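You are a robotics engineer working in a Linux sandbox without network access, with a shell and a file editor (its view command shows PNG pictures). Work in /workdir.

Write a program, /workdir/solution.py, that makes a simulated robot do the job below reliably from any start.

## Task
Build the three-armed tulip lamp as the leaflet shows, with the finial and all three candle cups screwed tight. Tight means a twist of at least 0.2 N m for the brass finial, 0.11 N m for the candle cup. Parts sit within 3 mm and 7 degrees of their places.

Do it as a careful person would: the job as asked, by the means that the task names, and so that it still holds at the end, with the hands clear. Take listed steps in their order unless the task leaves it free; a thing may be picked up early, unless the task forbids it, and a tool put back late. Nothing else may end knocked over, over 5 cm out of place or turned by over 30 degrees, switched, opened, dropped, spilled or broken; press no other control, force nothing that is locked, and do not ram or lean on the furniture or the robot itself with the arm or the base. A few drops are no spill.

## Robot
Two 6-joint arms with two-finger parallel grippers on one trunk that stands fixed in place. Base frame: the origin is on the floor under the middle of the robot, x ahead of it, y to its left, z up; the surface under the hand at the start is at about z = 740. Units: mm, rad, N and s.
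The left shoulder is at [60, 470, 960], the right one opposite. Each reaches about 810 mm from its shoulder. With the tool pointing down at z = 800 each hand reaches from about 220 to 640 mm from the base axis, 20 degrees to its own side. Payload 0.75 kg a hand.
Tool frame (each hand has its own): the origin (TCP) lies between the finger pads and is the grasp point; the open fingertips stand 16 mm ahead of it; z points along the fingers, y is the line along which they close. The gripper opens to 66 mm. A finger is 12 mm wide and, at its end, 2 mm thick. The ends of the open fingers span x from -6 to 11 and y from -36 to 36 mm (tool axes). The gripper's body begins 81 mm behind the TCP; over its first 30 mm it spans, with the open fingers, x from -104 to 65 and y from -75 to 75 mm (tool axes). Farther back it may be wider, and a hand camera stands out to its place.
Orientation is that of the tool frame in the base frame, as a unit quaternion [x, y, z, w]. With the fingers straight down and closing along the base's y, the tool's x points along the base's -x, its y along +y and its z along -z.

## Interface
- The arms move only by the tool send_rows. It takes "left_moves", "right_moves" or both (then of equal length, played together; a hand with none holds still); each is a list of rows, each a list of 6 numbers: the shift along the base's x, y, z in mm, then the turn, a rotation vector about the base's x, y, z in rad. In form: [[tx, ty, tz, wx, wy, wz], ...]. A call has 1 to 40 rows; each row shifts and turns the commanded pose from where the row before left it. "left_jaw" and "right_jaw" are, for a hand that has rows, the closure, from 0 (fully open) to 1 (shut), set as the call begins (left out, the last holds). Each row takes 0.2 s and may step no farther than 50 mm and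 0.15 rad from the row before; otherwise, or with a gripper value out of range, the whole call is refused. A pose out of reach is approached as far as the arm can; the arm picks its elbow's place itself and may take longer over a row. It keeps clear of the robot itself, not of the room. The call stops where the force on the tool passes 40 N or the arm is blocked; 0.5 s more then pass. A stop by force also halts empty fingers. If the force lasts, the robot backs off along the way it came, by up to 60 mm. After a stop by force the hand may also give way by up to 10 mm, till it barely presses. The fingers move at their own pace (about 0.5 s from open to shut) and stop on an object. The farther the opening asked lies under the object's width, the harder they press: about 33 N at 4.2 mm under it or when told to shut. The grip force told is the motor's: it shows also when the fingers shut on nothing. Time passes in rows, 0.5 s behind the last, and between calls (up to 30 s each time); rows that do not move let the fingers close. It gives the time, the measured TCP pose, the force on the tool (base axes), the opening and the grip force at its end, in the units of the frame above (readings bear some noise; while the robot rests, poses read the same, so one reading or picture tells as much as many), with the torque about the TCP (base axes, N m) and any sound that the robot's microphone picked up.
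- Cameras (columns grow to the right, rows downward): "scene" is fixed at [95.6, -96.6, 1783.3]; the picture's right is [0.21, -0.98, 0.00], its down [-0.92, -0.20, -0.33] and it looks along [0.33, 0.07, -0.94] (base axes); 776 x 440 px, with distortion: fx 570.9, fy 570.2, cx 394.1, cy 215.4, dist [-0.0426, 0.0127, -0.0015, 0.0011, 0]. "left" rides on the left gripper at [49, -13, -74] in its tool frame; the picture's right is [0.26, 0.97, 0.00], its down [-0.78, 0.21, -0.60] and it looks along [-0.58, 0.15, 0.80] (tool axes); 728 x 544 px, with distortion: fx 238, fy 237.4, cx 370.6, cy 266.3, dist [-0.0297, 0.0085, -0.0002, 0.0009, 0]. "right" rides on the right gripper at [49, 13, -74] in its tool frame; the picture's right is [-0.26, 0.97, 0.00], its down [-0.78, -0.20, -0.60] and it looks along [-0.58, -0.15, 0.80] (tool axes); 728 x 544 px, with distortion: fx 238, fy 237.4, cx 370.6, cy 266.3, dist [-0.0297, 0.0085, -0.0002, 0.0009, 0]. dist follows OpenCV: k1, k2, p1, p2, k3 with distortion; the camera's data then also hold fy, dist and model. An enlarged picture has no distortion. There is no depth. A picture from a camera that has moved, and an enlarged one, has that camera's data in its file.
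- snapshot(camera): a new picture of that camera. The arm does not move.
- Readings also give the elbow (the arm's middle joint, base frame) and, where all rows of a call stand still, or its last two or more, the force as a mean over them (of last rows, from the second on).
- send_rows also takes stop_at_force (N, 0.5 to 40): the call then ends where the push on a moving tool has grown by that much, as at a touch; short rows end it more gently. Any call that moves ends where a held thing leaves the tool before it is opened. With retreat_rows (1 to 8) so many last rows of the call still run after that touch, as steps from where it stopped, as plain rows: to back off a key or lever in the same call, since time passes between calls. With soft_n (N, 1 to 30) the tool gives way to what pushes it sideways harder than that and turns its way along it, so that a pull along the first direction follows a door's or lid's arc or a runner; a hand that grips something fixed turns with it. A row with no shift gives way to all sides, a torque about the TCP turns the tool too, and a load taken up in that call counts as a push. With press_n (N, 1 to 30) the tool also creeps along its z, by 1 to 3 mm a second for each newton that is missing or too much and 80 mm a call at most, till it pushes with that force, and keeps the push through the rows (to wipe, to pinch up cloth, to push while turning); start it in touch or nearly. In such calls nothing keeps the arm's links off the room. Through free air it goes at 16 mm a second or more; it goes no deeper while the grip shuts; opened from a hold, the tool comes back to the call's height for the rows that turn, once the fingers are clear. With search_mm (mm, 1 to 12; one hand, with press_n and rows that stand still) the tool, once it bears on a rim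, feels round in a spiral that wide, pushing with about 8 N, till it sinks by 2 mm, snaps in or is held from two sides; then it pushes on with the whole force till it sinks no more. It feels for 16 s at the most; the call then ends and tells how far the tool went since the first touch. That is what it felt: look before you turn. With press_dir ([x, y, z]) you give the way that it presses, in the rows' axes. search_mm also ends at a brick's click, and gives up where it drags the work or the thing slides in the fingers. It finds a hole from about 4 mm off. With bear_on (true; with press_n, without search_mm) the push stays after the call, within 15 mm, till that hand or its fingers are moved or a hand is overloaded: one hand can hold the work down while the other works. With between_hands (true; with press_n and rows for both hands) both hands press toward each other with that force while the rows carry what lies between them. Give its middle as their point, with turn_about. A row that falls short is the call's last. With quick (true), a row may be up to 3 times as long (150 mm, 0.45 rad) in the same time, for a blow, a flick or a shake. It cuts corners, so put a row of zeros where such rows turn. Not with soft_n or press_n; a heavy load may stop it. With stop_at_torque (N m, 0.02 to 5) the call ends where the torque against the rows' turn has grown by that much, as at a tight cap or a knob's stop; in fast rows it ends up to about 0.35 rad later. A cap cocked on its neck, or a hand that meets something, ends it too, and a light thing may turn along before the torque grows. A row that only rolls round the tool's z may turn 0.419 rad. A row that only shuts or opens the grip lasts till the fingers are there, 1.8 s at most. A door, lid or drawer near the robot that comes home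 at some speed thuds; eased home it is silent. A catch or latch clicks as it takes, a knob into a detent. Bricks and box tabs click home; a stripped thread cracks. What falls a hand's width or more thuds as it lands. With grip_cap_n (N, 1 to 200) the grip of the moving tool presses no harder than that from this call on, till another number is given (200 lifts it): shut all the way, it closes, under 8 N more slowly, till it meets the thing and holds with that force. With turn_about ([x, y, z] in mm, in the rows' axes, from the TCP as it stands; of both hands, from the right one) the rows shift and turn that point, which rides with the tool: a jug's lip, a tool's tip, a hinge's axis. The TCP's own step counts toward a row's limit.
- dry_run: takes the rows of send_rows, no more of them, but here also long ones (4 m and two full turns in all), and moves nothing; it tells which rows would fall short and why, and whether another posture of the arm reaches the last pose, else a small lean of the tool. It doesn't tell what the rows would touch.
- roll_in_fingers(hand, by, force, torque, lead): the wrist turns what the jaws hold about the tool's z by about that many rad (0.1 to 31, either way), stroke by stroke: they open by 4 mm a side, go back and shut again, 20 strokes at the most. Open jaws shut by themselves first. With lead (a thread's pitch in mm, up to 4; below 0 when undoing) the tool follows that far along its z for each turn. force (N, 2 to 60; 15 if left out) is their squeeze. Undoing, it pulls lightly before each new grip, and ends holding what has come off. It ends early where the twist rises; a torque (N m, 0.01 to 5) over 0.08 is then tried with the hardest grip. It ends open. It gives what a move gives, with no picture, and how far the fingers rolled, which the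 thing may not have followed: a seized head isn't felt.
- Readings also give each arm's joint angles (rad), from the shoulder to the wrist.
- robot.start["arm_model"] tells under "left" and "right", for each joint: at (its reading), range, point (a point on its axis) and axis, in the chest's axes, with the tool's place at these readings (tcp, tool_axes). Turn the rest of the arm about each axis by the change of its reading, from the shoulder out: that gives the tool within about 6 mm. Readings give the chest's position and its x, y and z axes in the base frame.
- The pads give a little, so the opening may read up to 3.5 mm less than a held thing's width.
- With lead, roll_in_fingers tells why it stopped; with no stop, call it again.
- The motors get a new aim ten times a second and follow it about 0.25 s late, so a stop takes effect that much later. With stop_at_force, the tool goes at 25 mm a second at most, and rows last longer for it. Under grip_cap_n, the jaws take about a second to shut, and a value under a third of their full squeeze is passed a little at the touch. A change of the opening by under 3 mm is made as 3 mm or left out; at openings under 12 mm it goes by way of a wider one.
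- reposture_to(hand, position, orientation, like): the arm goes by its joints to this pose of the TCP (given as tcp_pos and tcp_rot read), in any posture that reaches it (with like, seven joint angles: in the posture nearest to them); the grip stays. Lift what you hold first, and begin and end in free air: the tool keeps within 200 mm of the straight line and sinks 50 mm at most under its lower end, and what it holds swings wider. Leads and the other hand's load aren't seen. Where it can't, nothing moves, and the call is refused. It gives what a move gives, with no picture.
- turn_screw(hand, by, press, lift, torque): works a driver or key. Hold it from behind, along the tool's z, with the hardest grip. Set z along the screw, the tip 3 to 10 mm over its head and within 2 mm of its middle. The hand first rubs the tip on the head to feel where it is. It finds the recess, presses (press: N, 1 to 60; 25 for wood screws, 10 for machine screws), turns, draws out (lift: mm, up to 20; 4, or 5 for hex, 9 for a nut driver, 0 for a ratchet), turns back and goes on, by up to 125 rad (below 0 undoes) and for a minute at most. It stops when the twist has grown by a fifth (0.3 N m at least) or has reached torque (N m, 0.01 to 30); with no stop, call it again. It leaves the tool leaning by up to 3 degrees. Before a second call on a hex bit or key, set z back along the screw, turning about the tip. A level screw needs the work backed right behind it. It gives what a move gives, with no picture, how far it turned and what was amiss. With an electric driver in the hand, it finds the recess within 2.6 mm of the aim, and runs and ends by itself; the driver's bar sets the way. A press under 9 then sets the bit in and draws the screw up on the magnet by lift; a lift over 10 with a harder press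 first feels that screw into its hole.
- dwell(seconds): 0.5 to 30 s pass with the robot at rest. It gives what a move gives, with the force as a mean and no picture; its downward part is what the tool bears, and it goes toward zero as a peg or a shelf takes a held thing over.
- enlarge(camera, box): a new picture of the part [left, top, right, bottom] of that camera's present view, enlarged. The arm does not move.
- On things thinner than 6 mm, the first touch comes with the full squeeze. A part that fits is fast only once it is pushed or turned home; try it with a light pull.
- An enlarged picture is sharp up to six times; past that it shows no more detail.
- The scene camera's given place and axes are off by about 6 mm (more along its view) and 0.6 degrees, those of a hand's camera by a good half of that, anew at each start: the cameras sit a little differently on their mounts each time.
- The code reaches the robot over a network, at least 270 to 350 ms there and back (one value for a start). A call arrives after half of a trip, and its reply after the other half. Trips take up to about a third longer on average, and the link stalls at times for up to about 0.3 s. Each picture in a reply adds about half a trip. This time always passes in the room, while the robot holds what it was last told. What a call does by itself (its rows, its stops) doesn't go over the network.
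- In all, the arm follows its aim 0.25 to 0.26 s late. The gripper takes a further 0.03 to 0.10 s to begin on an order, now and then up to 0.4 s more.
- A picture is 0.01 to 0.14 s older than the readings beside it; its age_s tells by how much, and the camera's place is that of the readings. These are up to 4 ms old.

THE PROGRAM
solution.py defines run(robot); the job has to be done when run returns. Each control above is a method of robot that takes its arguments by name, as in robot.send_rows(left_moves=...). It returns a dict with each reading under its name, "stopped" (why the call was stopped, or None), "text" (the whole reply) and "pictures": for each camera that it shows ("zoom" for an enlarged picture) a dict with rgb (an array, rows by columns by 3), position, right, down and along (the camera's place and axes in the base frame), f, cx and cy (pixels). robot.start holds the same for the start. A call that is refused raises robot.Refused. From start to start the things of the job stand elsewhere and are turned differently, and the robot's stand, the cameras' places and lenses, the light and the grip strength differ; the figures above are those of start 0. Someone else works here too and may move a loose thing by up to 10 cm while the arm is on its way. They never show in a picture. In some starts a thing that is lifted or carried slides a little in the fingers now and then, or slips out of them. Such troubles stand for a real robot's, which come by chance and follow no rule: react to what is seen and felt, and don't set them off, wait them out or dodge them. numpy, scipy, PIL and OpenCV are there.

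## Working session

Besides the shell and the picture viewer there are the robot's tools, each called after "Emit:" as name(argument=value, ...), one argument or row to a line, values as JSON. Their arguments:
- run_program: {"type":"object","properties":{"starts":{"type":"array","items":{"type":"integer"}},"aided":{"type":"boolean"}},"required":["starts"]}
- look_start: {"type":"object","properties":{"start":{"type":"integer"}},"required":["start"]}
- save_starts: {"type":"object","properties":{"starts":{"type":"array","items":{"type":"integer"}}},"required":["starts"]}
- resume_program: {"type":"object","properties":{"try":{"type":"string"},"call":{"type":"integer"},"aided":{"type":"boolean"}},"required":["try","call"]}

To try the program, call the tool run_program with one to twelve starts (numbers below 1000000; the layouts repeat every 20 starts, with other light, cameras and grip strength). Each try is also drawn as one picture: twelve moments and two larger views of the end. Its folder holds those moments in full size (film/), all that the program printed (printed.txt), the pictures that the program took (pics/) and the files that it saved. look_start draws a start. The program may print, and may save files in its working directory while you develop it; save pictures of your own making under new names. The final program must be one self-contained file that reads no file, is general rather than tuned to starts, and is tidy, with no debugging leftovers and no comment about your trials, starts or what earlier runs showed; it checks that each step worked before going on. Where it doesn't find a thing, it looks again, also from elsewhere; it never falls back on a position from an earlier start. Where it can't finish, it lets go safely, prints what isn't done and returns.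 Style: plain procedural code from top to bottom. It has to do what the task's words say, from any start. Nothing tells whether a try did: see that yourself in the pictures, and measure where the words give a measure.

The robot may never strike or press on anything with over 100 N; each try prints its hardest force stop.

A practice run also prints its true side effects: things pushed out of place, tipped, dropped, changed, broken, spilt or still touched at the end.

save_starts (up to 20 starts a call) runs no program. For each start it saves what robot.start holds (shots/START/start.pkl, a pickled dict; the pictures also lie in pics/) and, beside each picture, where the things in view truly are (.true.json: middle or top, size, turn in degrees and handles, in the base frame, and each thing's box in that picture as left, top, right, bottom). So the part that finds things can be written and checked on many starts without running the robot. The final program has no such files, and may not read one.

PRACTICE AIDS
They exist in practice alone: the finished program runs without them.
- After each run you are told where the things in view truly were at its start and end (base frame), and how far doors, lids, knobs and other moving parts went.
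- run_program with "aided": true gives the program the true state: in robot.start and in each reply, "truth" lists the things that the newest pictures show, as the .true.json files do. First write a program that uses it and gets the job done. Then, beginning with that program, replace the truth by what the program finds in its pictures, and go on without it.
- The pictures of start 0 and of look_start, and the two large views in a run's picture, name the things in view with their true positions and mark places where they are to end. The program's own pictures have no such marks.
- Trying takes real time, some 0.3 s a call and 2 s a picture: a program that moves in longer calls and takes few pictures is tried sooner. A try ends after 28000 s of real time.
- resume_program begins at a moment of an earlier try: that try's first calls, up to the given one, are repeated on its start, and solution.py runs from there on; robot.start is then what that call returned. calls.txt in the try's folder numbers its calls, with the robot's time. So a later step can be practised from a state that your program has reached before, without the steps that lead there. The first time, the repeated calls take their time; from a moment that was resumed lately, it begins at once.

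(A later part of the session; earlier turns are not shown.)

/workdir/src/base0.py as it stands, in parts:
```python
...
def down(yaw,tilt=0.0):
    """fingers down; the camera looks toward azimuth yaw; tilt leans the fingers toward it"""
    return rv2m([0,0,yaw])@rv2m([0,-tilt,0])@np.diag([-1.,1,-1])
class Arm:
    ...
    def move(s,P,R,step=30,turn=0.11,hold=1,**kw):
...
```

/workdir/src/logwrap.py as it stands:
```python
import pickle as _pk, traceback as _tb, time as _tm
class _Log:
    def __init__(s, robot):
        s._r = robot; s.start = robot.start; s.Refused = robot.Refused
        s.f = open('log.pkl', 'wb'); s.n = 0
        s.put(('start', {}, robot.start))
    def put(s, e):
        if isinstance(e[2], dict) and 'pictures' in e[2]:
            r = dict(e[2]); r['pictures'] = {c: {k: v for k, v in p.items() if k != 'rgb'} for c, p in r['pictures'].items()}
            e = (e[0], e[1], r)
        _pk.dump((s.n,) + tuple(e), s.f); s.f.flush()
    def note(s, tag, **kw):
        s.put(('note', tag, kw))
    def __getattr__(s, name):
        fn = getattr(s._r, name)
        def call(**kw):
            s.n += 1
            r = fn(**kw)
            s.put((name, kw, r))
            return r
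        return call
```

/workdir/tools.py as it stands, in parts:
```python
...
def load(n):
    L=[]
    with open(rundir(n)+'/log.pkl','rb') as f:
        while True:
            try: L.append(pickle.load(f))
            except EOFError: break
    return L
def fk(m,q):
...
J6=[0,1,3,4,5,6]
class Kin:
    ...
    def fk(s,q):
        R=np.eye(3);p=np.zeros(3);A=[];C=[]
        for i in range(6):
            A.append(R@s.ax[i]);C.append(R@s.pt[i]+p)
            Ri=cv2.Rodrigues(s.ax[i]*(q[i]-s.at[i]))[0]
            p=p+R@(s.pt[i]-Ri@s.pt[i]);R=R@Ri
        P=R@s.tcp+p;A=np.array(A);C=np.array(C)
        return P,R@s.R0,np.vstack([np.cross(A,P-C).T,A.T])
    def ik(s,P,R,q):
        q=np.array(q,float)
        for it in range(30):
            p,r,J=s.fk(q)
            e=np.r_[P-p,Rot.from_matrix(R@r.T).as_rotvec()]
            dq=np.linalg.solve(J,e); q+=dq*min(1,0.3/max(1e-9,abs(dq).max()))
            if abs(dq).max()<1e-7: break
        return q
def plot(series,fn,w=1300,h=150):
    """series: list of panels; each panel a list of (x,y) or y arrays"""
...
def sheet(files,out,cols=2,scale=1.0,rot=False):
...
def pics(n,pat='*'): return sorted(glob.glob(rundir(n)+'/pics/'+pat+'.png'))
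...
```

View /workdir/v/p.png

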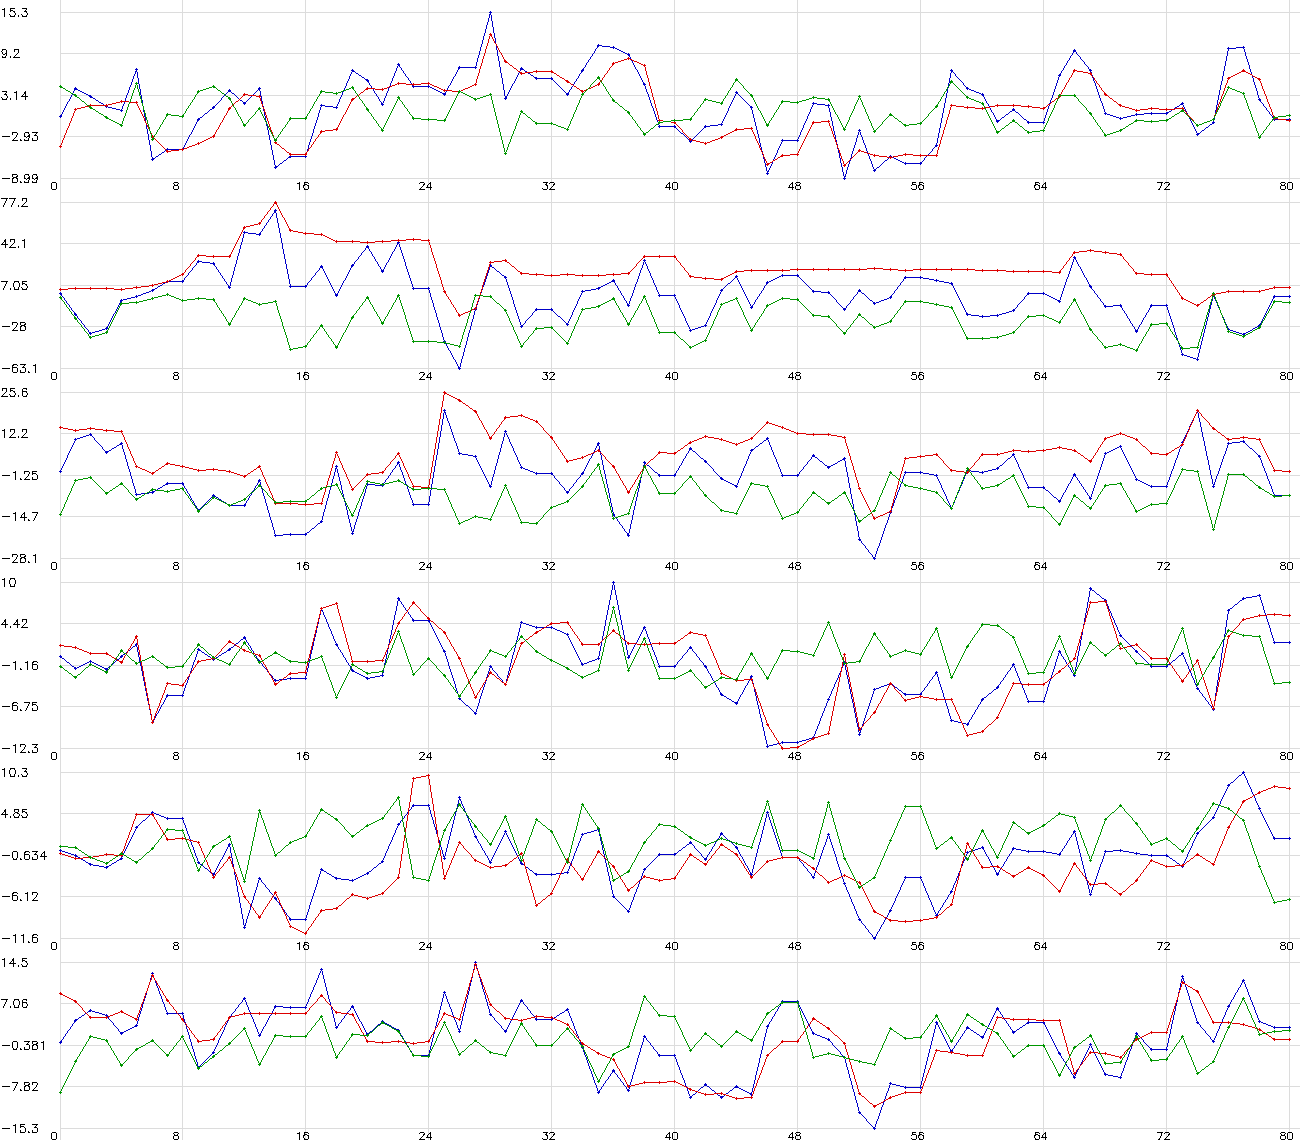

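```bash
cd /workdir && cat > t3.py <<'EOF'
from tools import *
for st in (0,20):
    L=load((9,st));K=Kin(L[0][3]['arm_model']['right'])
    N=[e[3] for e in L if e[1]=='note' and e[3]['side']=='right']
    I=[i for i,n in enumerate(N) if n['kind']=='pose']
    q=np.array([N[i]['q'] for i in I]);e=np.array([N[i]['qc']-N[i]['q'] for i in I])*1000;s=np.sign([N[i]['qc']-N[i-1]['qc'] for i in I])
    dq=np.array([N[i]['q']-N[i-1]['q'] for i in I])*1000
    # gravity levers: wrist-ish mass point
    lev=[]
    for x in q:
        P,R,J=K.fk(x);J2=J[:3]+np.cross(J[3:].T,R@[0,0,-150.]).T;lev.append(J2[2])
    lev=np.array(lev)/500
    for j in range(6):
        ok=dq[:,j]*s[:,j]>2
        A=np.c_[np.ones(len(q)),lev[:,j],s[:,j],s[:,j]*abs(lev[:,j])][ok]
        if j==0: A=A[:,[0,2]]
        c=np.linalg.lstsq(A,e[ok,j],rcond=1e-3)[0];print(st,j,ok.sum(),c,'rms',(A@c-e[ok,j]).std().round(2),'lev',lev[:,j].min().round(2),lev[:,j].max().round(2))
EOF
python3 t3.py
```

```text
0 0 60 [2.55  3.149] rms 2.57 lev 0.0 0.0
0 1 58 [ 7.381 30.235  6.731 14.07 ] rms 3.01 lev -1.08 -0.52
0 2 59 [-25.479 -21.157 -15.638  39.031] rms 5.72 lev -0.61 -0.51
0 3 60 [-0.612 64.569  1.667 45.085] rms 2.94 lev -0.04 0.05
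0 4 59 [  4.506 -18.601   2.6    52.783] rms 4.01 lev -0.02 0.05
0 5 60 [ 2.909 -0.     2.767  0.   ] rms 4.31 lev -0.0 0.0
20 0 60 [2.967 3.099] rms 3.1 lev 0.0 0.0
20 1 55 [ 8.874 31.482  4.523 17.493] rms 3.93 lev -1.08 -0.52
20 2 58 [ -7.874  12.191 -26.233  57.928] rms 6.42 lev -0.61 -0.51
20 3 60 [-0.692 40.783  2.514 23.193] rms 3.36 lev -0.04 0.05
20 4 60 [  5.085 -36.27    2.326  89.328] rms 3.74 lev -0.02 0.05
20 5 60 [3.372 0.    2.184 0.   ] rms 4.86 lev -0.0 0.0
```

```bash
cd /workdir && cat > t3.py <<'EOF'
from tools import *
L=load((9,0));K=Kin(L[0][3]['arm_model']['right'])
N=[e[3] for e in L if e[1]=='note' and e[3]['side']=='right']
I=[i for i,n in enumerate(N) if n['kind'] in('pose',)]
q=np.array([N[i]['q'] for i in I]);e=np.array([N[i]['qc']-N[i]['q'] for i in I])*1000;s=np.sign([N[i]['qc']-N[i-1]['qc'] for i in I])
k=np.arange(len(I))
plot([[(k[s[:,j]>0],e[s[:,j]>0,j]),(k[s[:,j]<0],e[s[:,j]<0,j])] for j in range(6)],'v/p.png',w=1100,h=150)
R=[x for x in L if x[1]=='send_rows'][150:156]
for x in R: print(x[0],np.round(x[2]['right_moves'],4).tolist()[-3:],x[3]['t'])
EOF
python3 t3.py | cut -c1-420 | head -20
```

```text
182 [[-2.3369, 6.5676, -0.1865, -0.0175, -0.008, -0.0492], [-2.4852, 6.5429, -0.2026, -0.0177, -0.0086, -0.0491], [-2.6334, 6.5147, -0.2185, -0.0178, -0.0093, -0.049]] 359.0
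183 [[-4.6452, 5.7476, -0.4298, -0.0178, -0.019, -0.0472], [-4.7808, 5.6666, -0.4439, -0.0177, -0.0197, -0.047], [-4.9149, 5.5822, -0.4578, -0.0175, -0.0204, -0.0468]] 363.0
184 [[-7.0125, -0.4826, 6.8651, 0.0032, 0.0035, -0.0035], [-7.047, -0.6768, 6.7669, 0.0031, 0.0037, -0.0033], [0.0, 0.0, 0.0, 0.0, 0.0, 0.0]] 364.4
186 [[1.6057, -3.9306, 0.2113, 0.0006, -0.0048, 0.0604], [1.5479, -3.9427, 0.2133, -0.0001, -0.0051, 0.0604], [1.4899, -3.9538, 0.2151, -0.0008, -0.0055, 0.0604]] 373.8
187 [[1.1978, -3.9956, 0.2231, -0.0043, -0.007, 0.0602], [1.1391, -4.0011, 0.2244, -0.0051, -0.0073, 0.0601], [1.0803, -4.0056, 0.2256, -0.0058, -0.0075, 0.0601]] 376.0
188 [[2.6456, 7.101, -4.454, 0.0061, 0.0043, 0.0161], [2.4979, 7.1197, -4.5777, 0.0061, 0.0042, 0.016], [0.0, 0.0, 0.0, 0.0, 0.0, 0.0]] 377.4
```

View /workdir/v/p.png

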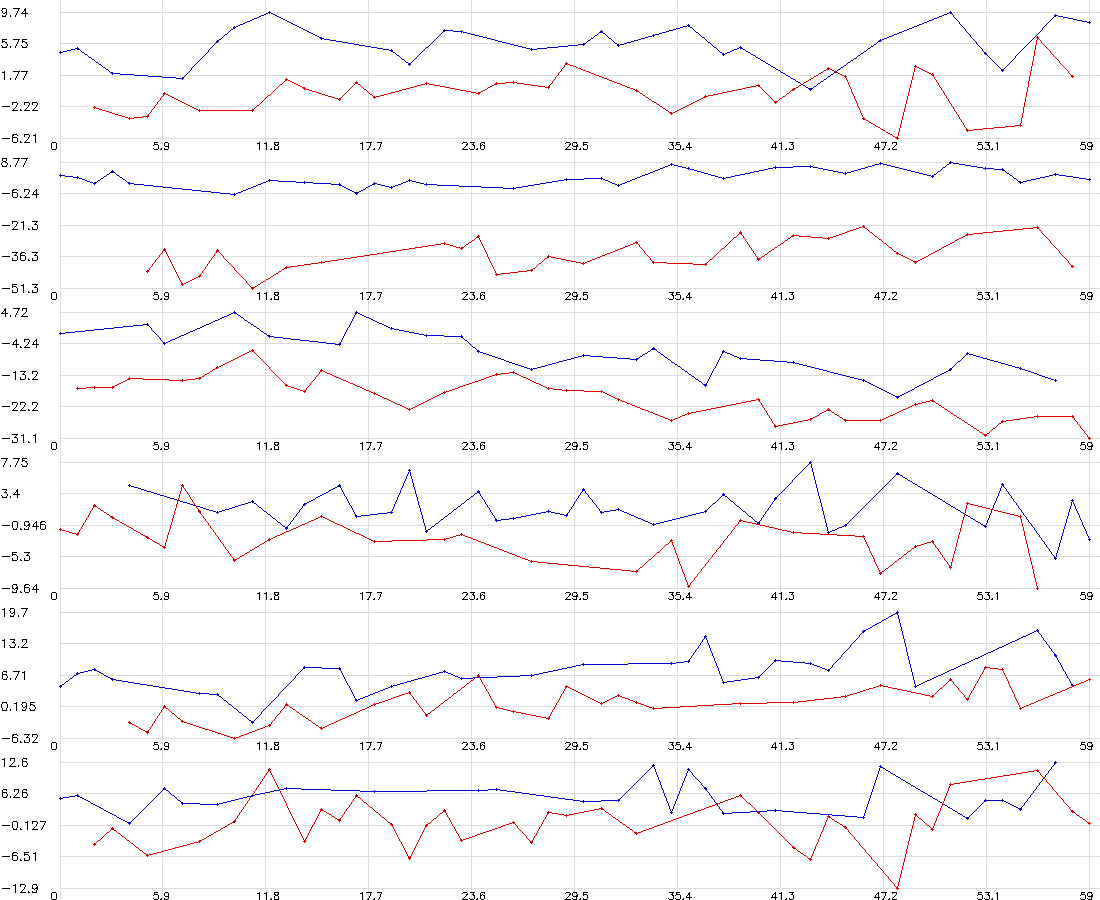

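```bash
cd /workdir && sed -n 5,8p runs/009_start0/calls.txt | cut -c1-300; cat > t3.py <<'EOF'
from tools import *
def trial(st,mode,dp,dr,show=False):
    L=load((9,st));K=Kin(L[0][3]['arm_model']['right'])
    P=None;rows=[]
    prev=None
    for n,name,kw,r in L:
        if name=='reposture_to':
            if P is not None: break
            P=np.array(kw['position']);R=Rot.from_quat(kw['orientation'])
        if name=='send_rows' and P is not None:
            for row in kw['right_moves']:
                row=np.array(row)
                if mode=='delta': row=np.r_[np.round(row[:3],dp),np.round(row[3:],dr)]
                P=P+row[:3];R=Rot.from_rotvec(row[3:])*R
                if mode=='row': P=np.round(P,dp);R=Rot.from_quat(np.round(R.as_quat(),dr))
            if mode=='call': P=np.round(P,dp);R=Rot.from_quat(np.round(R.as_quat(),dr))
        if name=='note' and P is not None:
            qc=K.ik(P,R.as_matrix(),r['qc'])
            if r['kind']=='pose':
                Pp,Rp,J=K.fk(r['q']);J2=J[:3]+np.cross(J[3:].T,Rp@[0,0,-150.]).T
                rows.append(((qc-r['q'])*1000,np.sign(r['qc']-prev['qc']),J2[2]/500))
            prev=r
    e,s,lev=[np.array(x) for x in zip(*rows)]
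    out=[]
    for j in range(6):
        A=np.c_[np.ones(len(e)),s[:,j]]
        if j in(1,2): A=np.c_[A,lev[:,j],s[:,j]*abs(lev[:,j])]
        c=np.linalg.lstsq(A,e[:,j],rcond=None)[0];out.append((A@c-e[:,j]).std())
        if show: print(c)
    return np.round(out,2)
if __name__=='__main__':
  for mode,dp,dr in [('none',0,0),('delta',1,3),('delta',1,4),('delta',0,3),('delta',2,3),('row',1,3),('row',1,4),('call',1,3),('call',0,3),('call',1,4)]:
    print(mode,dp,dr,trial(0,mode,dp,dr),trial(20,mode,dp,dr))
EOF
python3 t3.py
```

```text
5 6.7 s send_rows
6 7.8 s send_rows
7 8.8 s send_rows
8 10.1 s send_rows
none 0 0 [2.57 2.99 5.81 3.12 4.13 4.31] [3.1  3.78 6.41 3.42 3.87 4.86]
delta 1 3 [ 7.49  8.86 12.93 15.4  17.51 15.14] [ 8.36  9.94 14.59 17.16 20.18 16.96]
delta 1 4 [1.88 1.72 3.45 3.36 3.76 3.56] [1.71 2.1  3.52 2.89 2.72 3.14]
delta 0 3 [43.61 53.89 94.32 20.78 76.21 51.75] [46.21 53.94 93.39 23.4  77.11 55.68]
delta 2 3 [ 8.06  9.53 13.31 15.51 17.4  15.69] [ 9.2  10.95 15.35 17.34 20.12 17.8 ]
row 1 3 [10.72 12.89 18.6  19.8  26.3  20.55] [ 4.16  6.16  9.35  8.57 10.39 12.08]
row 1 4 [1.63 1.8  3.41 3.09 3.64 3.54] [1.99 2.09 3.74 3.79 3.29 4.19]
call 1 3 [2.67 3.4  6.15 4.03 5.99 5.43] [2.83 3.84 6.5  3.45 4.85 4.9 ]
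call 0 3 [ 3.39  6.84 15.87  4.04 10.74  7.28] [ 4.24  7.87 18.    3.93 11.08  9.  ]
call 1 4 [2.64 2.82 5.23 3.14 3.77 4.24] [3.35 3.71 5.94 3.65 3.63 5.09]
```

```bash
cd /workdir && cat > t4.py <<'EOF'
from tools import *
def trial(st,fp,fr):
    L=load((9,st));K=Kin(L[0][3]['arm_model']['right'])
    P=None;rows=[];prev=None
    for n,name,kw,r in L:
        if name=='reposture_to':
            if P is not None: break
            P=np.array(kw['position']);R=Rot.from_quat(kw['orientation'])
        if name=='send_rows' and P is not None:
            for row in kw['right_moves']:
                row=np.array(row);P=fp(P,row[:3]);R=fr(R,row[3:])
        if name=='note' and P is not None:
            qc=K.ik(P,R.as_matrix(),r['qc'])
            if r['kind']=='pose':
                Pp,Rp,J=K.fk(r['q']);J2=J[:3]+np.cross(J[3:].T,Rp@[0,0,-150.]).T
                rows.append(((qc-r['q'])*1000,np.sign(r['qc']-prev['qc']),J2[2]/500,J))
            prev=r
    e,s,lev,J=[np.array(x) for x in zip(*rows)]
    out=[];cs=[]
    for j in range(6):
        A=np.c_[np.ones(len(e)),s[:,j]]
        if j in(1,2): A=np.c_[A,lev[:,j],s[:,j]*abs(lev[:,j])]
        c=np.linalg.lstsq(A,e[:,j],rcond=None)[0];out.append(e[:,j]-A@c);cs.append(c)
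    out=np.array(out).T
    return out,np.einsum('nij,nj->ni',J,out)*[.001,.001,.001,1,1,1],cs
fp=lambda P,d:np.round(P+d,1)
frs={'none':lambda R,w:Rot.from_rotvec(w)*R,'d4':lambda R,w:Rot.from_rotvec(np.round(w,4))*R,'d5':lambda R,w:Rot.from_rotvec(np.round(w,5))*R,
 'q4':lambda R,w:Rot.from_quat(np.round((Rot.from_rotvec(w)*R).as_quat(),4)),'q5':lambda R,w:Rot.from_quat(np.round((Rot.from_rotvec(w)*R).as_quat(),5))}
for k,fr in frs.items():
    print(k,[trial(st,fp,fr)[0].std(0).round(1) for st in(0,20)])
a=trial(0,fp,frs['none']);b=trial(20,fp,frs['none'])
for c,d in zip(a[2],b[2]): print(c,d)
plot([[a[1][:,j],b[1][:,j]] for j in range(6)],'v/p.png',w=1000,h=120)
EOF
python3 t4.py
```

```text
none [array([1.8, 1.6, 3.3, 3.2, 3.5, 3.6]), array([1.8, 2. , 3.6, 3.3, 3.1, 3.5])]
d4 [array([1.9, 1.7, 3.5, 3.4, 3.8, 3.6]), array([1.7, 2.1, 3.5, 2.9, 2.7, 3.1])]
d5 [array([1.8, 1.6, 3.4, 3.2, 3.6, 3.6]), array([1.8, 2. , 3.6, 3.3, 3.1, 3.5])]
q4 [array([1.6, 1.8, 3.4, 3.1, 3.6, 3.5]), array([2. , 2.1, 3.7, 3.8, 3.3, 4.2])]
q5 [array([1.8, 1.6, 3.4, 3.3, 3.6, 3.6]), array([1.9, 2.1, 3.7, 3.4, 3.2, 3.6])]
[0.407 3.023] [0.547 2.99 ]
[ 7.333  5.978 33.279 15.342] [ 5.55   5.492 31.415 16.486]
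[-23.036   3.575 -29.438   5.447] [ -5.587 -10.437   1.616  30.585]
[-0.766  2.049] [-0.741  2.634]
[0.038 3.251] [0.439 3.307]
[0.869 3.301] [1.043 2.787]
```

View /workdir/v/p.png

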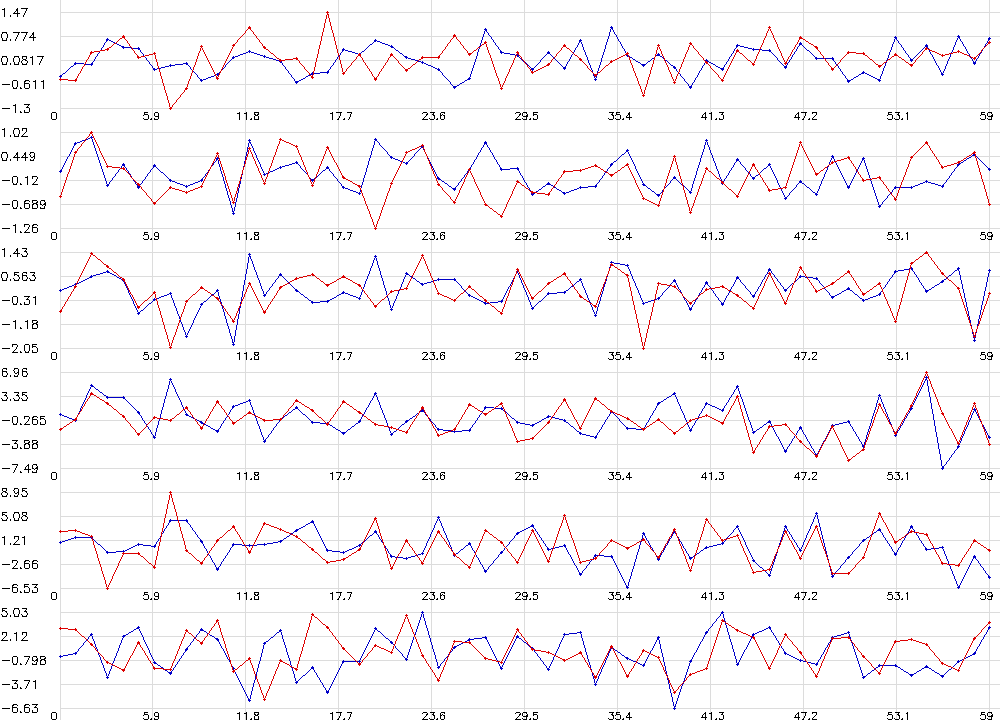

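```bash
cd /workdir && cat > t4.py <<'EOF'
from tools import *
def trial(st,fo,fr=lambda R,w:Rot.from_rotvec(w)*R):
    L=load((9,st));K=Kin(L[0][3]['arm_model']['right'])
    P=None;rows=[];prev=None
    for n,name,kw,r in L:
        if name=='reposture_to':
            if P is not None: break
            P=np.array(kw['position']);R=Rot.from_quat(kw['orientation'])
        if name=='send_rows' and P is not None:
            for row in kw['right_moves']:
                row=np.array(row);P=np.round(P+row[:3],1);R=fr(R,row[3:])
        if name=='note' and P is not None:
            if r['kind']=='pose':
                qc=K.ik(P,fo(R).as_matrix(),r['qc'])
                Pp,Rp,J=K.fk(r['q']);J2=J[:3]+np.cross(J[3:].T,Rp@[0,0,-150.]).T
                rows.append(((qc-r['q'])*1000,np.sign(r['qc']-prev['qc']),J2[2]/500,J))
            prev=r
    e,s,lev,J=[np.array(x) for x in zip(*rows)]
    out=[];cs=[]
    for j in range(6):
        A=np.c_[np.ones(len(e)),s[:,j]]
        if j in(1,2): A=np.c_[A,lev[:,j],s[:,j]*abs(lev[:,j])]
        c=np.linalg.lstsq(A,e[:,j],rcond=None)[0];out.append(e[:,j]-A@c);cs.append(c)
    out=np.array(out).T
    return out,np.einsum('nij,nj->ni',J,out)*[.001,.001,.001,1,1,1],cs
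fos={'none':lambda R:R,'q3':lambda R:Rot.from_quat(R.as_quat().round(3)),'q2':lambda R:Rot.from_quat(R.as_quat().round(2)),'rv2':lambda R:Rot.from_rotvec(R.as_rotvec().round(2)),
'm2':lambda R:Rot.from_matrix(R.as_matrix().round(2))}
for seq in('xyz','zyx'):
  for k in(1,2): fos['e'+seq+str(k)]=lambda R,seq=seq,k=k:Rot.from_euler(seq,(R.as_euler(seq,degrees=True)*k).round()/k,degrees=True)
def axes(i,j,nd):
    def f(R):
        M=R.as_matrix().round(nd);a=M[:,i]/np.linalg.norm(M[:,i]);b=M[:,j]-a*(a@M[:,j]);b/=np.linalg.norm(b)
        O=np.zeros((3,3));O[:,i]=a;O[:,j]=b;k=3-i-j;O[:,k]=np.cross(O[:,(k+1)%3],O[:,(k+2)%3]);return Rot.from_matrix(O)
    return f
for i,j in((2,1),(2,0),(0,2),(1,2)): fos['ax%d%d'%(i,j)]=axes(i,j,2)
for k,fo in fos.items():
    print(k,[trial(st,fo)[0].std(0).round(1) for st in(0,20)])
EOF
python3 t4.py
```

```text
none [array([1.8, 1.6, 3.3, 3.2, 3.5, 3.6]), array([1.8, 2. , 3.6, 3.3, 3.1, 3.5])]
q3 [array([1.8, 1.6, 3.2, 3.2, 3.5, 3.4]), array([1.9, 2. , 3.7, 3.4, 3.1, 3.5])]
q2 [array([3.1, 4.4, 6.9, 6.4, 8.4, 9.1]), array([3.6, 4.4, 6.7, 7.2, 8.1, 8.7])]
rv2 [array([2. , 2.6, 4.4, 4.1, 4.9, 3.8]), array([2.2, 2.6, 4.5, 4.3, 4.3, 4.3])]
m2 [array([2.1, 2.2, 4. , 4.2, 4.5, 4.5]), array([2.1, 2.5, 3.8, 3.9, 3.9, 4.1])]
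exyz1 [array([2.9, 3.6, 5.9, 6.1, 7.4, 7.6]), array([3.4, 3.3, 5.2, 6.7, 6.8, 8.7])]
exyz2 [array([2.2, 2.4, 4.5, 4. , 5. , 4.8]), array([2. , 2.7, 4.7, 3.6, 4.7, 4.5])]
ezyx1 [array([3.2, 3.5, 5.7, 6.1, 7.7, 7.5]), array([3.1, 3.3, 5.5, 5.9, 6.9, 7.7])]
ezyx2 [array([2.4, 2.3, 4. , 4.5, 4.5, 4.7]), array([2.2, 2.6, 4. , 4. , 4. , 4.3])]
ax21 [array([2.4, 2.8, 5. , 4.7, 5.5, 5. ]), array([2.2, 2.9, 4.5, 4. , 4.8, 4.5])]
ax20 [array([2.4, 2.8, 5. , 4.6, 5.5, 5.4]), array([2.2, 2.9, 4.5, 4. , 4.8, 4.6])]
ax02 [array([2.3, 2.5, 4.5, 4.6, 5. , 5.5]), array([2.1, 2.7, 4. , 4.3, 4.5, 4.7])]
ax12 [array([2.2, 2.2, 3.9, 4.5, 4.6, 4.7]), array([2.3, 2.7, 4. , 4.2, 4.1, 4.8])]
```

```bash
cd /workdir && cat > src/exp7.py <<'EOF'
def run(robot):
    robot=_Log(robot)
    A=Arm(robot,'right');d=np.radians
    L=Arm(robot,'left');L.move([330,330,1000],down(0))
    robot.reposture_to(hand='right',position=[300.,-60.,960.],orientation=[float(v) for v in Rot.from_matrix(down(d(40))).as_quat()])
    def ramp(row,calls,rows=1):
        for i in range(calls): robot.send_rows(right_moves=[row]*rows)
    ramp([0,0,0,0,0,0.001],30);ramp([0,0,0,0,0,-0.001],20)
    ramp([0.3,0,0,0,0,0],25);ramp([0,0,-0.5,0,0,0],25)
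    ramp([0,0,0,0,0.0015,0],25)
    ramp([0,0,-0.5,0,0,0],10,6);ramp([0,0,3.0,0,0,0],10,2)
    ramp([0,0,0,0,0,0.03],12,1);ramp([0,0,0,0,0,0.0],8,1)
EOF
cat src/logwrap.py src/base0.py src/exp7.py > solution.py
```

```text
(no output)
```

Emit:
run_program(
  starts=[0],
)

```text
start 0: the program ran to its end; ended at 189 s after 167 calls; force stops 0; side effects: none; picture: runs/010_start0/film.png
truly, at the start (base frame, mm): lamp foot middle [390.0, -103.0, 806.0], turned -58.0 degrees; turquoise bead middle [220.0, -253.0, 754.0], turned -97.0 degrees; lamp hub middle [286.0, -383.0, 756.0], turned -64.0 degrees; lamp arm middle [260.0, 165.0, 782.0], turned -90.0 degrees; drip pan middle [450.0, 63.0, 746.0], turned -98.0 degrees; short candle middle [530.0, 240.0, 780.0], turned -90.0 degrees; tulip shade middle [609.0, -256.0, 790.0], turned -112.0 degrees; lamp arm middle [315.0, 165.0, 782.0], turned -90.0 degrees; drip pan middle [434.0, 165.0, 746.0], turned -91.0 degrees; short candle middle [530.0, 180.0, 780.0], turned -90.0 degrees; tulip shade middle [484.0, -261.0, 790.0], turned -59.0 degrees; lamp arm middle [370.0, 165.0, 782.0], turned -90.0 degrees; drip pan middle [437.0, 309.0, 746.0], turned -114.0 degrees; short candle middle [530.0, 120.0, 780.0], turned -90.0 degrees; tulip shade middle [496.0, -455.0, 790.0], turned -88.0 degrees; brass finial middle [266.0, -463.0, 764.0], turned -77.0 degrees
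truly, at the end (base frame, mm): lamp foot middle [390.0, -103.0, 806.0], turned -58.0 degrees; turquoise bead middle [220.0, -253.0, 754.0], turned -97.0 degrees; lamp hub middle [286.0, -383.0, 756.0], turned -64.0 degrees; lamp arm middle [260.0, 165.0, 782.0], turned -90.0 degrees; drip pan middle [450.0, 63.0, 746.0], turned -98.0 degrees; short candle middle [530.0, 240.0, 780.0], turned -90.0 degrees; tulip shade middle [609.0, -256.0, 790.0], turned -112.0 degrees; lamp arm middle [315.0, 165.0, 782.0], turned -90.0 degrees; drip pan middle [434.0, 165.0, 746.0], turned -91.0 degrees; short candle middle [530.0, 180.0, 780.0], turned -90.0 degrees; tulip shade middle [484.0, -261.0, 790.0], turned -59.0 degrees; lamp arm middle [370.0, 165.0, 782.0], turned -90.0 degrees; drip pan middle [437.0, 309.0, 746.0], turned -114.0 degrees; short candle middle [530.0, 120.0, 780.0], turned -90.0 degrees; tulip shade middle [496.0, -455.0, 790.0], turned -88.0 degrees; brass finial middle [266.0, -463.0, 764.0], turned -77.0 degrees
```

```bash
cd /workdir && cat > t4.py <<'EOF'
from tools import *
L=load(10);K=Kin(L[0][3]['arm_model']['right'])
P=None;D=[]
for n,name,kw,r in L:
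    if name=='reposture_to':
        P=np.array(kw['position']);R=Rot.from_quat(kw['orientation']);R0=R;P0=P.copy();q0=np.array(r['right_joint angles'])[J6]
    if name=='send_rows' and P is not None:
        for row in kw['right_moves']:
            row=np.array(row);P=np.round(P+row[:3],1);R=Rot.from_rotvec(row[3:])*R
        q=np.array(r['right_joint angles'])[J6];qc=K.ik(P,R.as_matrix(),q)
        D.append(np.r_[np.array(r['right_tcp_pos'])-P,(Rot.from_quat(r['right_tcp_rot'])*R.inv()).as_rotvec()*1000,(qc-q)*1000,(qc-q0)*1000,(q-q0)*1000])
D=np.array(D)
plot([[D[:,0],D[:,1]],[D[:,2]],[D[:,3],D[:,4],D[:,5]]]+[[D[:,6+j]] for j in range(6)],'v/p.png',w=1300,h=130)
EOF
python3 t4.py
```

```text
(no output)
```

View /workdir/v/p.png

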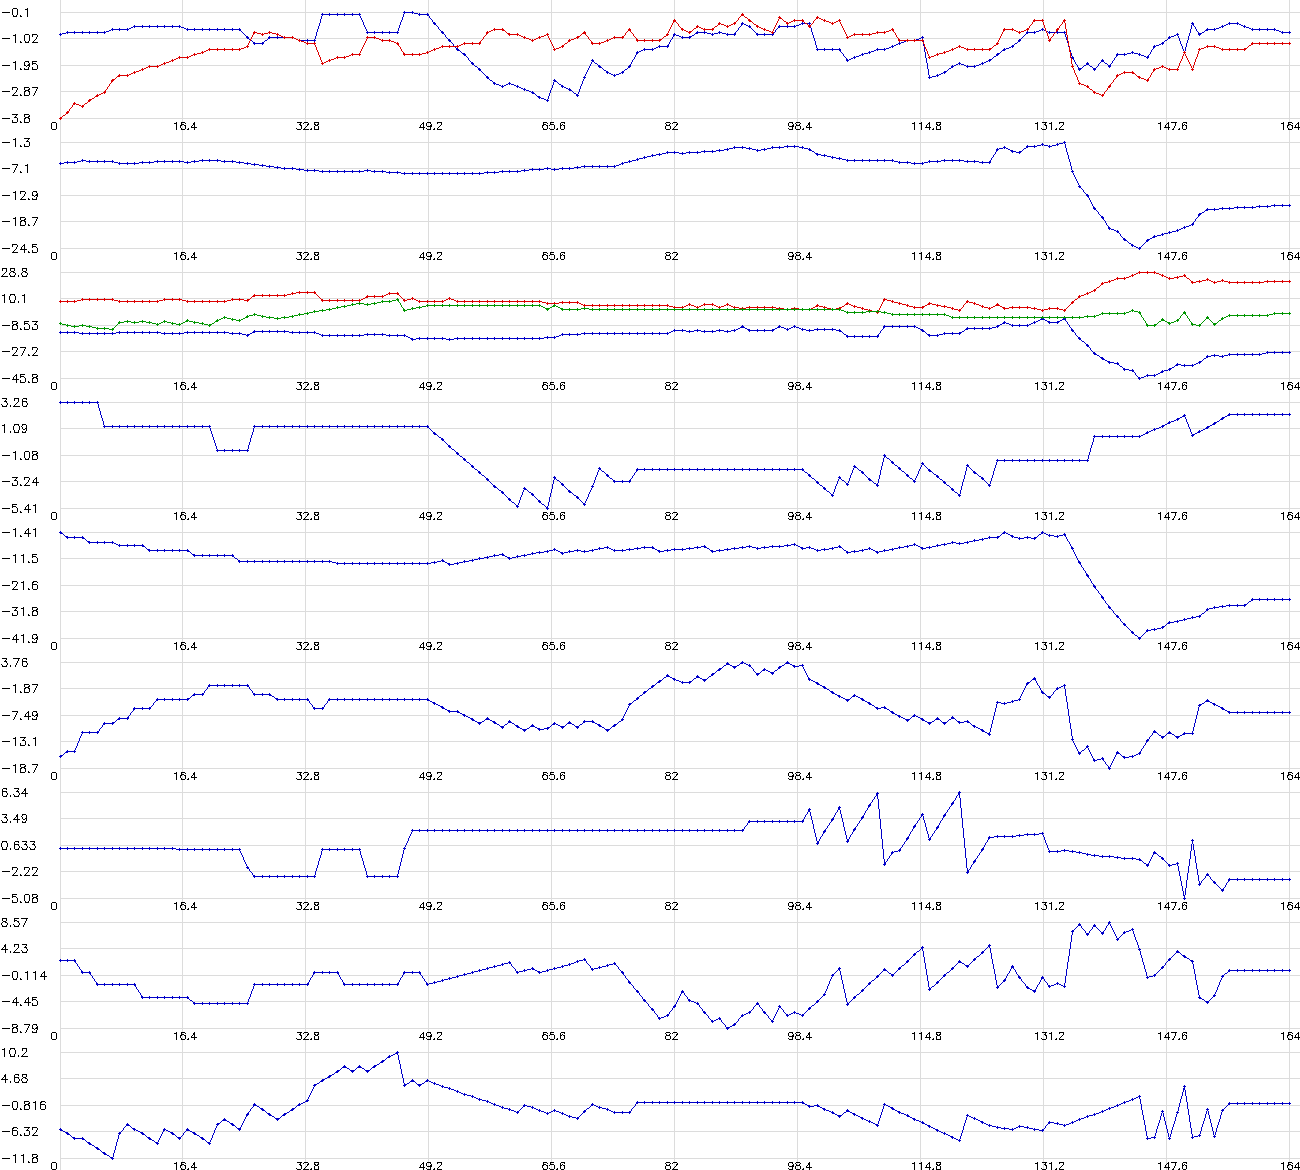

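```bash
cd /workdir && cat > t5.py <<'EOF'
from tools import *
def data(run):
    L=load(run);K=Kin(L[0][3]['arm_model']['right'])
    P=None;D=[]
    for n,name,kw,r in L:
        if name=='reposture_to':
            if P is not None: break
            P=np.array(kw['position']);R=Rot.from_quat(kw['orientation'])
        if name=='send_rows' and P is not None:
            for row in kw['right_moves']:
                row=np.array(row);P=np.round(P+row[:3],1);R=Rot.from_rotvec(row[3:])*R
            D.append((P,R,np.array(r['right_tcp_pos']),Rot.from_quat(r['right_tcp_rot']),np.array(r['right_joint angles'])[J6]))
    return K,D
if __name__=='__main__':
    K,D=data(10)
    for i in list(range(0,50,1))+list(range(99,126)):
        P,R,p,r,q=D[i]
        print(i,np.round(R.as_rotvec(),4),R.as_quat().round(4),(q*1000).round().astype(int),(p-P).round(1))
EOF
python3 t5.py | sed 's/  */ /g'
```

```text
0 [ 1.076 -2.952 -0. ] [-0.343 0.94 0. 0. ] [1038 431 1319 0 1408 347] [-0.9 -3.8 -5.9]
1 [ 1.077 -2.951 -0. ] [-0.343 0.939 0. 0. ] [1038 433 1318 0 1408 347] [-0.8 -3.6 -5.8]
2 [ 1.079 -2.95 -0. ] [-0.343 0.939 0. 0. ] [1038 433 1318 0 1408 347] [-0.8 -3.3 -5.7]
3 [ 1.08 -2.95 -0. ] [-0.344 0.939 0. 0. ] [1038 433 1314 0 1410 346] [-0.8 -3.4 -5.4]
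4 [ 1.082 -2.949 -0. ] [-0.344 0.939 0. 0. ] [1038 435 1314 0 1410 346] [-0.8 -3.2 -5.6]
5 [ 1.083 -2.949 -0. ] [-0.345 0.939 0. 0. ] [1038 435 1314 0 1412 346] [-0.8 -3. -5.5]
6 [ 1.085 -2.948 -0. ] [-0.345 0.939 0. 0. ] [1040 435 1312 0 1412 346] [-0.8 -2.9 -5.5]
7 [ 1.086 -2.948 -0. ] [-0.346 0.938 0. 0. ] [1040 435 1312 0 1412 346] [-0.7 -2.5 -5.6]
8 [ 1.088 -2.947 -0. ] [-0.346 0.938 0. 0. ] [1040 436 1311 0 1412 340] [-0.7 -2.3 -6. ]
9 [ 1.089 -2.947 -0. ] [-0.347 0.938 0. 0. ] [1040 436 1311 0 1412 337] [-0.7 -2.3 -5.9]
10 [ 1.091 -2.946 -0. ] [-0.347 0.938 0. 0. ] [1040 436 1309 0 1412 337] [-0.6 -2.2 -5.9]
11 [ 1.092 -2.946 -0. ] [-0.348 0.938 0. 0. ] [1040 436 1309 0 1414 337] [-0.6 -2.1 -5.8]
12 [ 1.094 -2.945 -0. ] [-0.348 0.937 0. 0. ] [1040 438 1309 0 1414 337] [-0.6 -2. -5.8]
13 [ 1.095 -2.945 -0. ] [-0.349 0.937 0. 0. ] [1040 438 1307 0 1414 337] [-0.6 -2. -5.6]
14 [ 1.097 -2.944 -0. ] [-0.349 0.937 0. 0. ] [1040 438 1307 0 1414 333] [-0.6 -1.9 -5.6]
15 [ 1.098 -2.943 -0. ] [-0.349 0.937 0. 0. ] [1040 438 1307 0 1414 333] [-0.6 -1.8 -5.6]
16 [ 1.099 -2.943 -0. ] [-0.35 0.937 0. 0. ] [1040 438 1307 0 1414 333] [-0.6 -1.7 -5.6]
17 [ 1.101 -2.942 -0. ] [-0.35 0.937 0. 0. ] [1040 438 1307 0 1414 330] [-0.7 -1.7 -5.7]
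18 [ 1.103 -2.942 -0. ] [-0.351 0.936 0. 0. ] [1040 440 1306 0 1415 330] [-0.7 -1.6 -5.6]
19 [ 1.104 -2.941 -0. ] [-0.351 0.936 0. 0. ] [1040 440 1306 0 1415 330] [-0.7 -1.5 -5.3]
20 [ 1.105 -2.941 -0. ] [-0.352 0.936 0. 0. ] [1040 440 1304 0 1415 330] [-0.7 -1.4 -5.3]
21 [ 1.107 -2.94 -0. ] [-0.352 0.936 0. 0. ] [1042 440 1304 0 1415 325] [-0.7 -1.4 -5.3]
22 [ 1.108 -2.94 -0. ] [-0.353 0.936 0. 0. ] [1042 440 1304 0 1415 323] [-0.7 -1.4 -5.5]
23 [ 1.11 -2.939 -0. ] [-0.353 0.935 0. 0. ] [1042 440 1304 0 1415 323] [-0.7 -1.4 -5.6]
24 [ 1.111 -2.938 -0. ] [-0.354 0.935 0. 0. ] [1042 442 1304 0 1415 323] [-0.7 -1.4 -5.7]
25 [ 1.113 -2.938 -0. ] [-0.354 0.935 0. 0. ] [1042 442 1304 2 1415 319] [-1. -1.3 -6. ]
26 [ 1.114 -2.937 -0. ] [-0.355 0.935 0. 0. ] [1040 442 1306 3 1412 316] [-1.2 -0.8 -6.2]
27 [ 1.116 -2.937 -0. ] [-0.355 0.935 0. 0. ] [1040 442 1306 3 1412 316] [-1.2 -0.9 -6.4]
28 [ 1.117 -2.936 -0. ] [-0.356 0.935 0. 0. ] [1040 442 1306 3 1412 316] [-1. -0.8 -6.7]
29 [ 1.119 -2.936 -0. ] [-0.356 0.934 0. 0. ] [1040 442 1307 3 1412 316] [-1. -0.9 -6.8]
30 [ 1.117 -2.936 -0. ] [-0.356 0.935 0. 0. ] [1040 442 1307 3 1412 316] [-1. -1. -7.]
31 [ 1.116 -2.937 -0. ] [-0.355 0.935 0. 0. ] [1040 442 1307 3 1412 316] [-1. -1. -7.2]
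32 [ 1.114 -2.937 -0. ] [-0.355 0.935 0. 0. ] [1040 442 1307 3 1412 316] [-1.1 -1.1 -7.3]
33 [ 1.113 -2.938 -0. ] [-0.354 0.935 0. 0. ] [1040 442 1307 3 1412 316] [-1.1 -1.2 -7.5]
34 [ 1.111 -2.938 -0. ] [-0.354 0.935 0. 0. ] [1040 442 1309 3 1410 314] [-1.1 -1.2 -7.6]
35 [ 1.11 -2.939 -0. ] [-0.353 0.935 0. 0. ] [1040 442 1309 0 1410 314] [-0.2 -1.9 -7.7]
36 [ 1.108 -2.94 -0. ] [-0.353 0.936 0. 0. ] [1040 442 1307 0 1410 314] [-0.2 -1.8 -7.7]
37 [ 1.107 -2.94 -0. ] [-0.352 0.936 0. 0. ] [1040 443 1307 0 1410 314] [-0.2 -1.7 -7.7]
38 [ 1.105 -2.941 -0. ] [-0.352 0.936 0. 0. ] [1040 443 1307 0 1412 314] [-0.2 -1.7 -7.7]
39 [ 1.104 -2.941 -0. ] [-0.351 0.936 0. 0. ] [1040 443 1307 0 1412 316] [-0.2 -1.6 -7.7]
40 [ 1.103 -2.942 -0. ] [-0.351 0.936 0. 0. ] [1040 443 1307 0 1412 316] [-0.2 -1.6 -7.7]
41 [ 1.101 -2.942 -0. ] [-0.35 0.937 0. 0. ] [1040 443 1307 3 1412 318] [-0.8 -1. -7.6]
42 [ 1.099 -2.943 -0. ] [-0.35 0.937 0. 0. ] [1040 443 1307 3 1412 318] [-0.8 -1. -7.7]
43 [ 1.098 -2.943 -0. ] [-0.349 0.937 0. 0. ] [1040 443 1307 3 1412 318] [-0.8 -1.1 -7.8]
44 [ 1.097 -2.944 -0. ] [-0.349 0.937 0. 0. ] [1040 443 1307 3 1412 318] [-0.8 -1.1 -7.9]
45 [ 1.095 -2.945 -0. ] [-0.349 0.937 0. 0. ] [1040 443 1307 3 1412 318] [-0.8 -1.2 -8. ]
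46 [ 1.094 -2.945 -0. ] [-0.348 0.937 0. 0. ] [1040 443 1307 0 1410 326] [-0.1 -1.6 -8.2]
47 [ 1.092 -2.946 -0. ] [-0.348 0.938 0. 0. ] [1040 443 1307 -2 1410 326] [-0.1 -1.6 -8.2]
48 [ 1.091 -2.946 -0. ] [-0.347 0.938 0. 0. ] [1040 443 1307 -2 1410 328] [-0.2 -1.6 -8.2]
49 [ 1.089 -2.947 -0. ] [-0.347 0.938 0. 0. ] [1040 443 1307 -2 1412 328] [-0.2 -1.5 -8.2]
99 [ 1.089 -2.947 -0. ] [-0.347 0.938 0. 0. ] [1030 459 1307 -3 1388 319] [-0.5 -0.4 -2.6]
100 [ 1.089 -2.945 -0.001] [-0.347 0.938 0. -0.001] [1030 459 1309 -3 1388 319] [-0.5 -0.6 -3. ]
101 [ 1.088 -2.944 -0.002] [-0.347 0.938 0.001 -0.001] [1030 461 1309 2 1388 318] [-1.4 -0.3 -4.1]
102 [ 1.088 -2.943 -0.002] [-0.347 0.938 0.001 -0.002] [1030 461 1309 2 1388 318] [-1.4 -0.4 -4.3]
103 [ 1.087 -2.941 -0.003] [-0.347 0.938 0.001 -0.003] [1030 461 1309 2 1386 318] [-1.4 -0.5 -4.6]
104 [ 1.087 -2.94 -0.004] [-0.347 0.938 0.001 -0.004] [1028 461 1309 2 1386 318] [-1.4 -0.4 -4.9]
105 [ 1.086 -2.939 -0.005] [-0.347 0.938 0.002 -0.004] [1028 464 1309 7 1393 316] [-1.8 -1. -5.3]
106 [ 1.086 -2.938 -0.006] [-0.347 0.938 0.002 -0.005] [1026 464 1307 7 1393 316] [-1.7 -0.9 -5.3]
107 [ 1.085 -2.936 -0.006] [-0.347 0.938 0.002 -0.006] [1026 464 1307 7 1393 316] [-1.6 -0.9 -5.3]
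108 [ 1.085 -2.935 -0.007] [-0.347 0.938 0.002 -0.006] [1026 464 1307 7 1393 316] [-1.5 -0.9 -5.4]
109 [ 1.084 -2.933 -0.008] [-0.347 0.938 0.003 -0.007] [1026 466 1307 7 1393 316] [-1.4 -0.8 -5.4]
110 [ 1.084 -2.932 -0.009] [-0.347 0.938 0.003 -0.008] [1023 466 1306 16 1393 311] [-1.4 -0.8 -5.4]
111 [ 1.083 -2.931 -0.01 ] [-0.347 0.938 0.003 -0.008] [1023 466 1306 16 1395 311] [-1.3 -0.7 -5.4]
112 [ 1.083 -2.929 -0.011] [-0.347 0.938 0.003 -0.009] [1023 466 1306 17 1395 311] [-1.2 -1.1 -5.8]
113 [ 1.082 -2.928 -0.011] [-0.347 0.938 0.004 -0.01 ] [1023 466 1306 17 1395 311] [-1.1 -1.1 -5.8]
114 [ 1.082 -2.927 -0.012] [-0.347 0.938 0.004 -0.011] [1023 466 1304 17 1395 311] [-1.1 -1.1 -5.9]
115 [ 1.081 -2.926 -0.013] [-0.347 0.938 0.004 -0.011] [1021 468 1304 17 1395 311] [-1. -1.1 -5.9]
116 [ 1.081 -2.924 -0.014] [-0.347 0.938 0.004 -0.012] [1021 468 1304 21 1403 311] [-2.4 -1.7 -5.6]
117 [ 1.08 -2.923 -0.015] [-0.347 0.938 0.005 -0.013] [1021 468 1302 21 1403 311] [-2.3 -1.6 -5.5]
118 [ 1.08 -2.922 -0.015] [-0.347 0.938 0.005 -0.013] [1021 468 1302 21 1403 311] [-2.2 -1.5 -5.4]
119 [ 1.079 -2.92 -0.016] [-0.347 0.938 0.005 -0.014] [1021 468 1300 21 1403 311] [-2. -1.4 -5.3]
120 [ 1.079 -2.919 -0.017] [-0.347 0.938 0.005 -0.015] [1021 469 1300 21 1403 311] [-1.9 -1.3 -5.3]
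121 [ 1.079 -2.918 -0.018] [-0.347 0.938 0.006 -0.015] [1018 469 1299 31 1405 305] [-2. -1.4 -5.5]
122 [ 1.078 -2.916 -0.019] [-0.347 0.938 0.006 -0.016] [1018 469 1299 31 1405 305] [-2. -1.4 -5.6]
123 [ 1.077 -2.915 -0.019] [-0.347 0.938 0.006 -0.017] [1018 469 1299 31 1405 305] [-1.9 -1.4 -5.7]
124 [ 1.077 -2.914 -0.02 ] [-0.347 0.938 0.006 -0.018] [1018 469 1299 31 1405 305] [-1.8 -1.4 -5.7]
125 [ 1.077 -2.914 -0.02 ] [-0.347 0.938 0.006 -0.018] [1016 471 1299 31 1403 305] [-1.6 -1.2 -3. ]
```

```bash
cd /workdir && ls runs/009_start20/pics | grep zoom.png | tr '\n' ' '; python3 -c "
from tools import *
z=pics((9,20),'*zoom')
sheet([z[i] for i in (0,1,2,3)],'v/a.png',2,1,True)
sheet([z[i] for i in (4,5,6,9)],'v/b.png',2,1,True)
"
```

```text
333_zoom.png 341_zoom.png 343_zoom.png 351_zoom.png 360_zoom.png 370_zoom.png 378_zoom.png 387_zoom.png 390_zoom.png 393_zoom.png 396_zoom.png 399_zoom.png 
```

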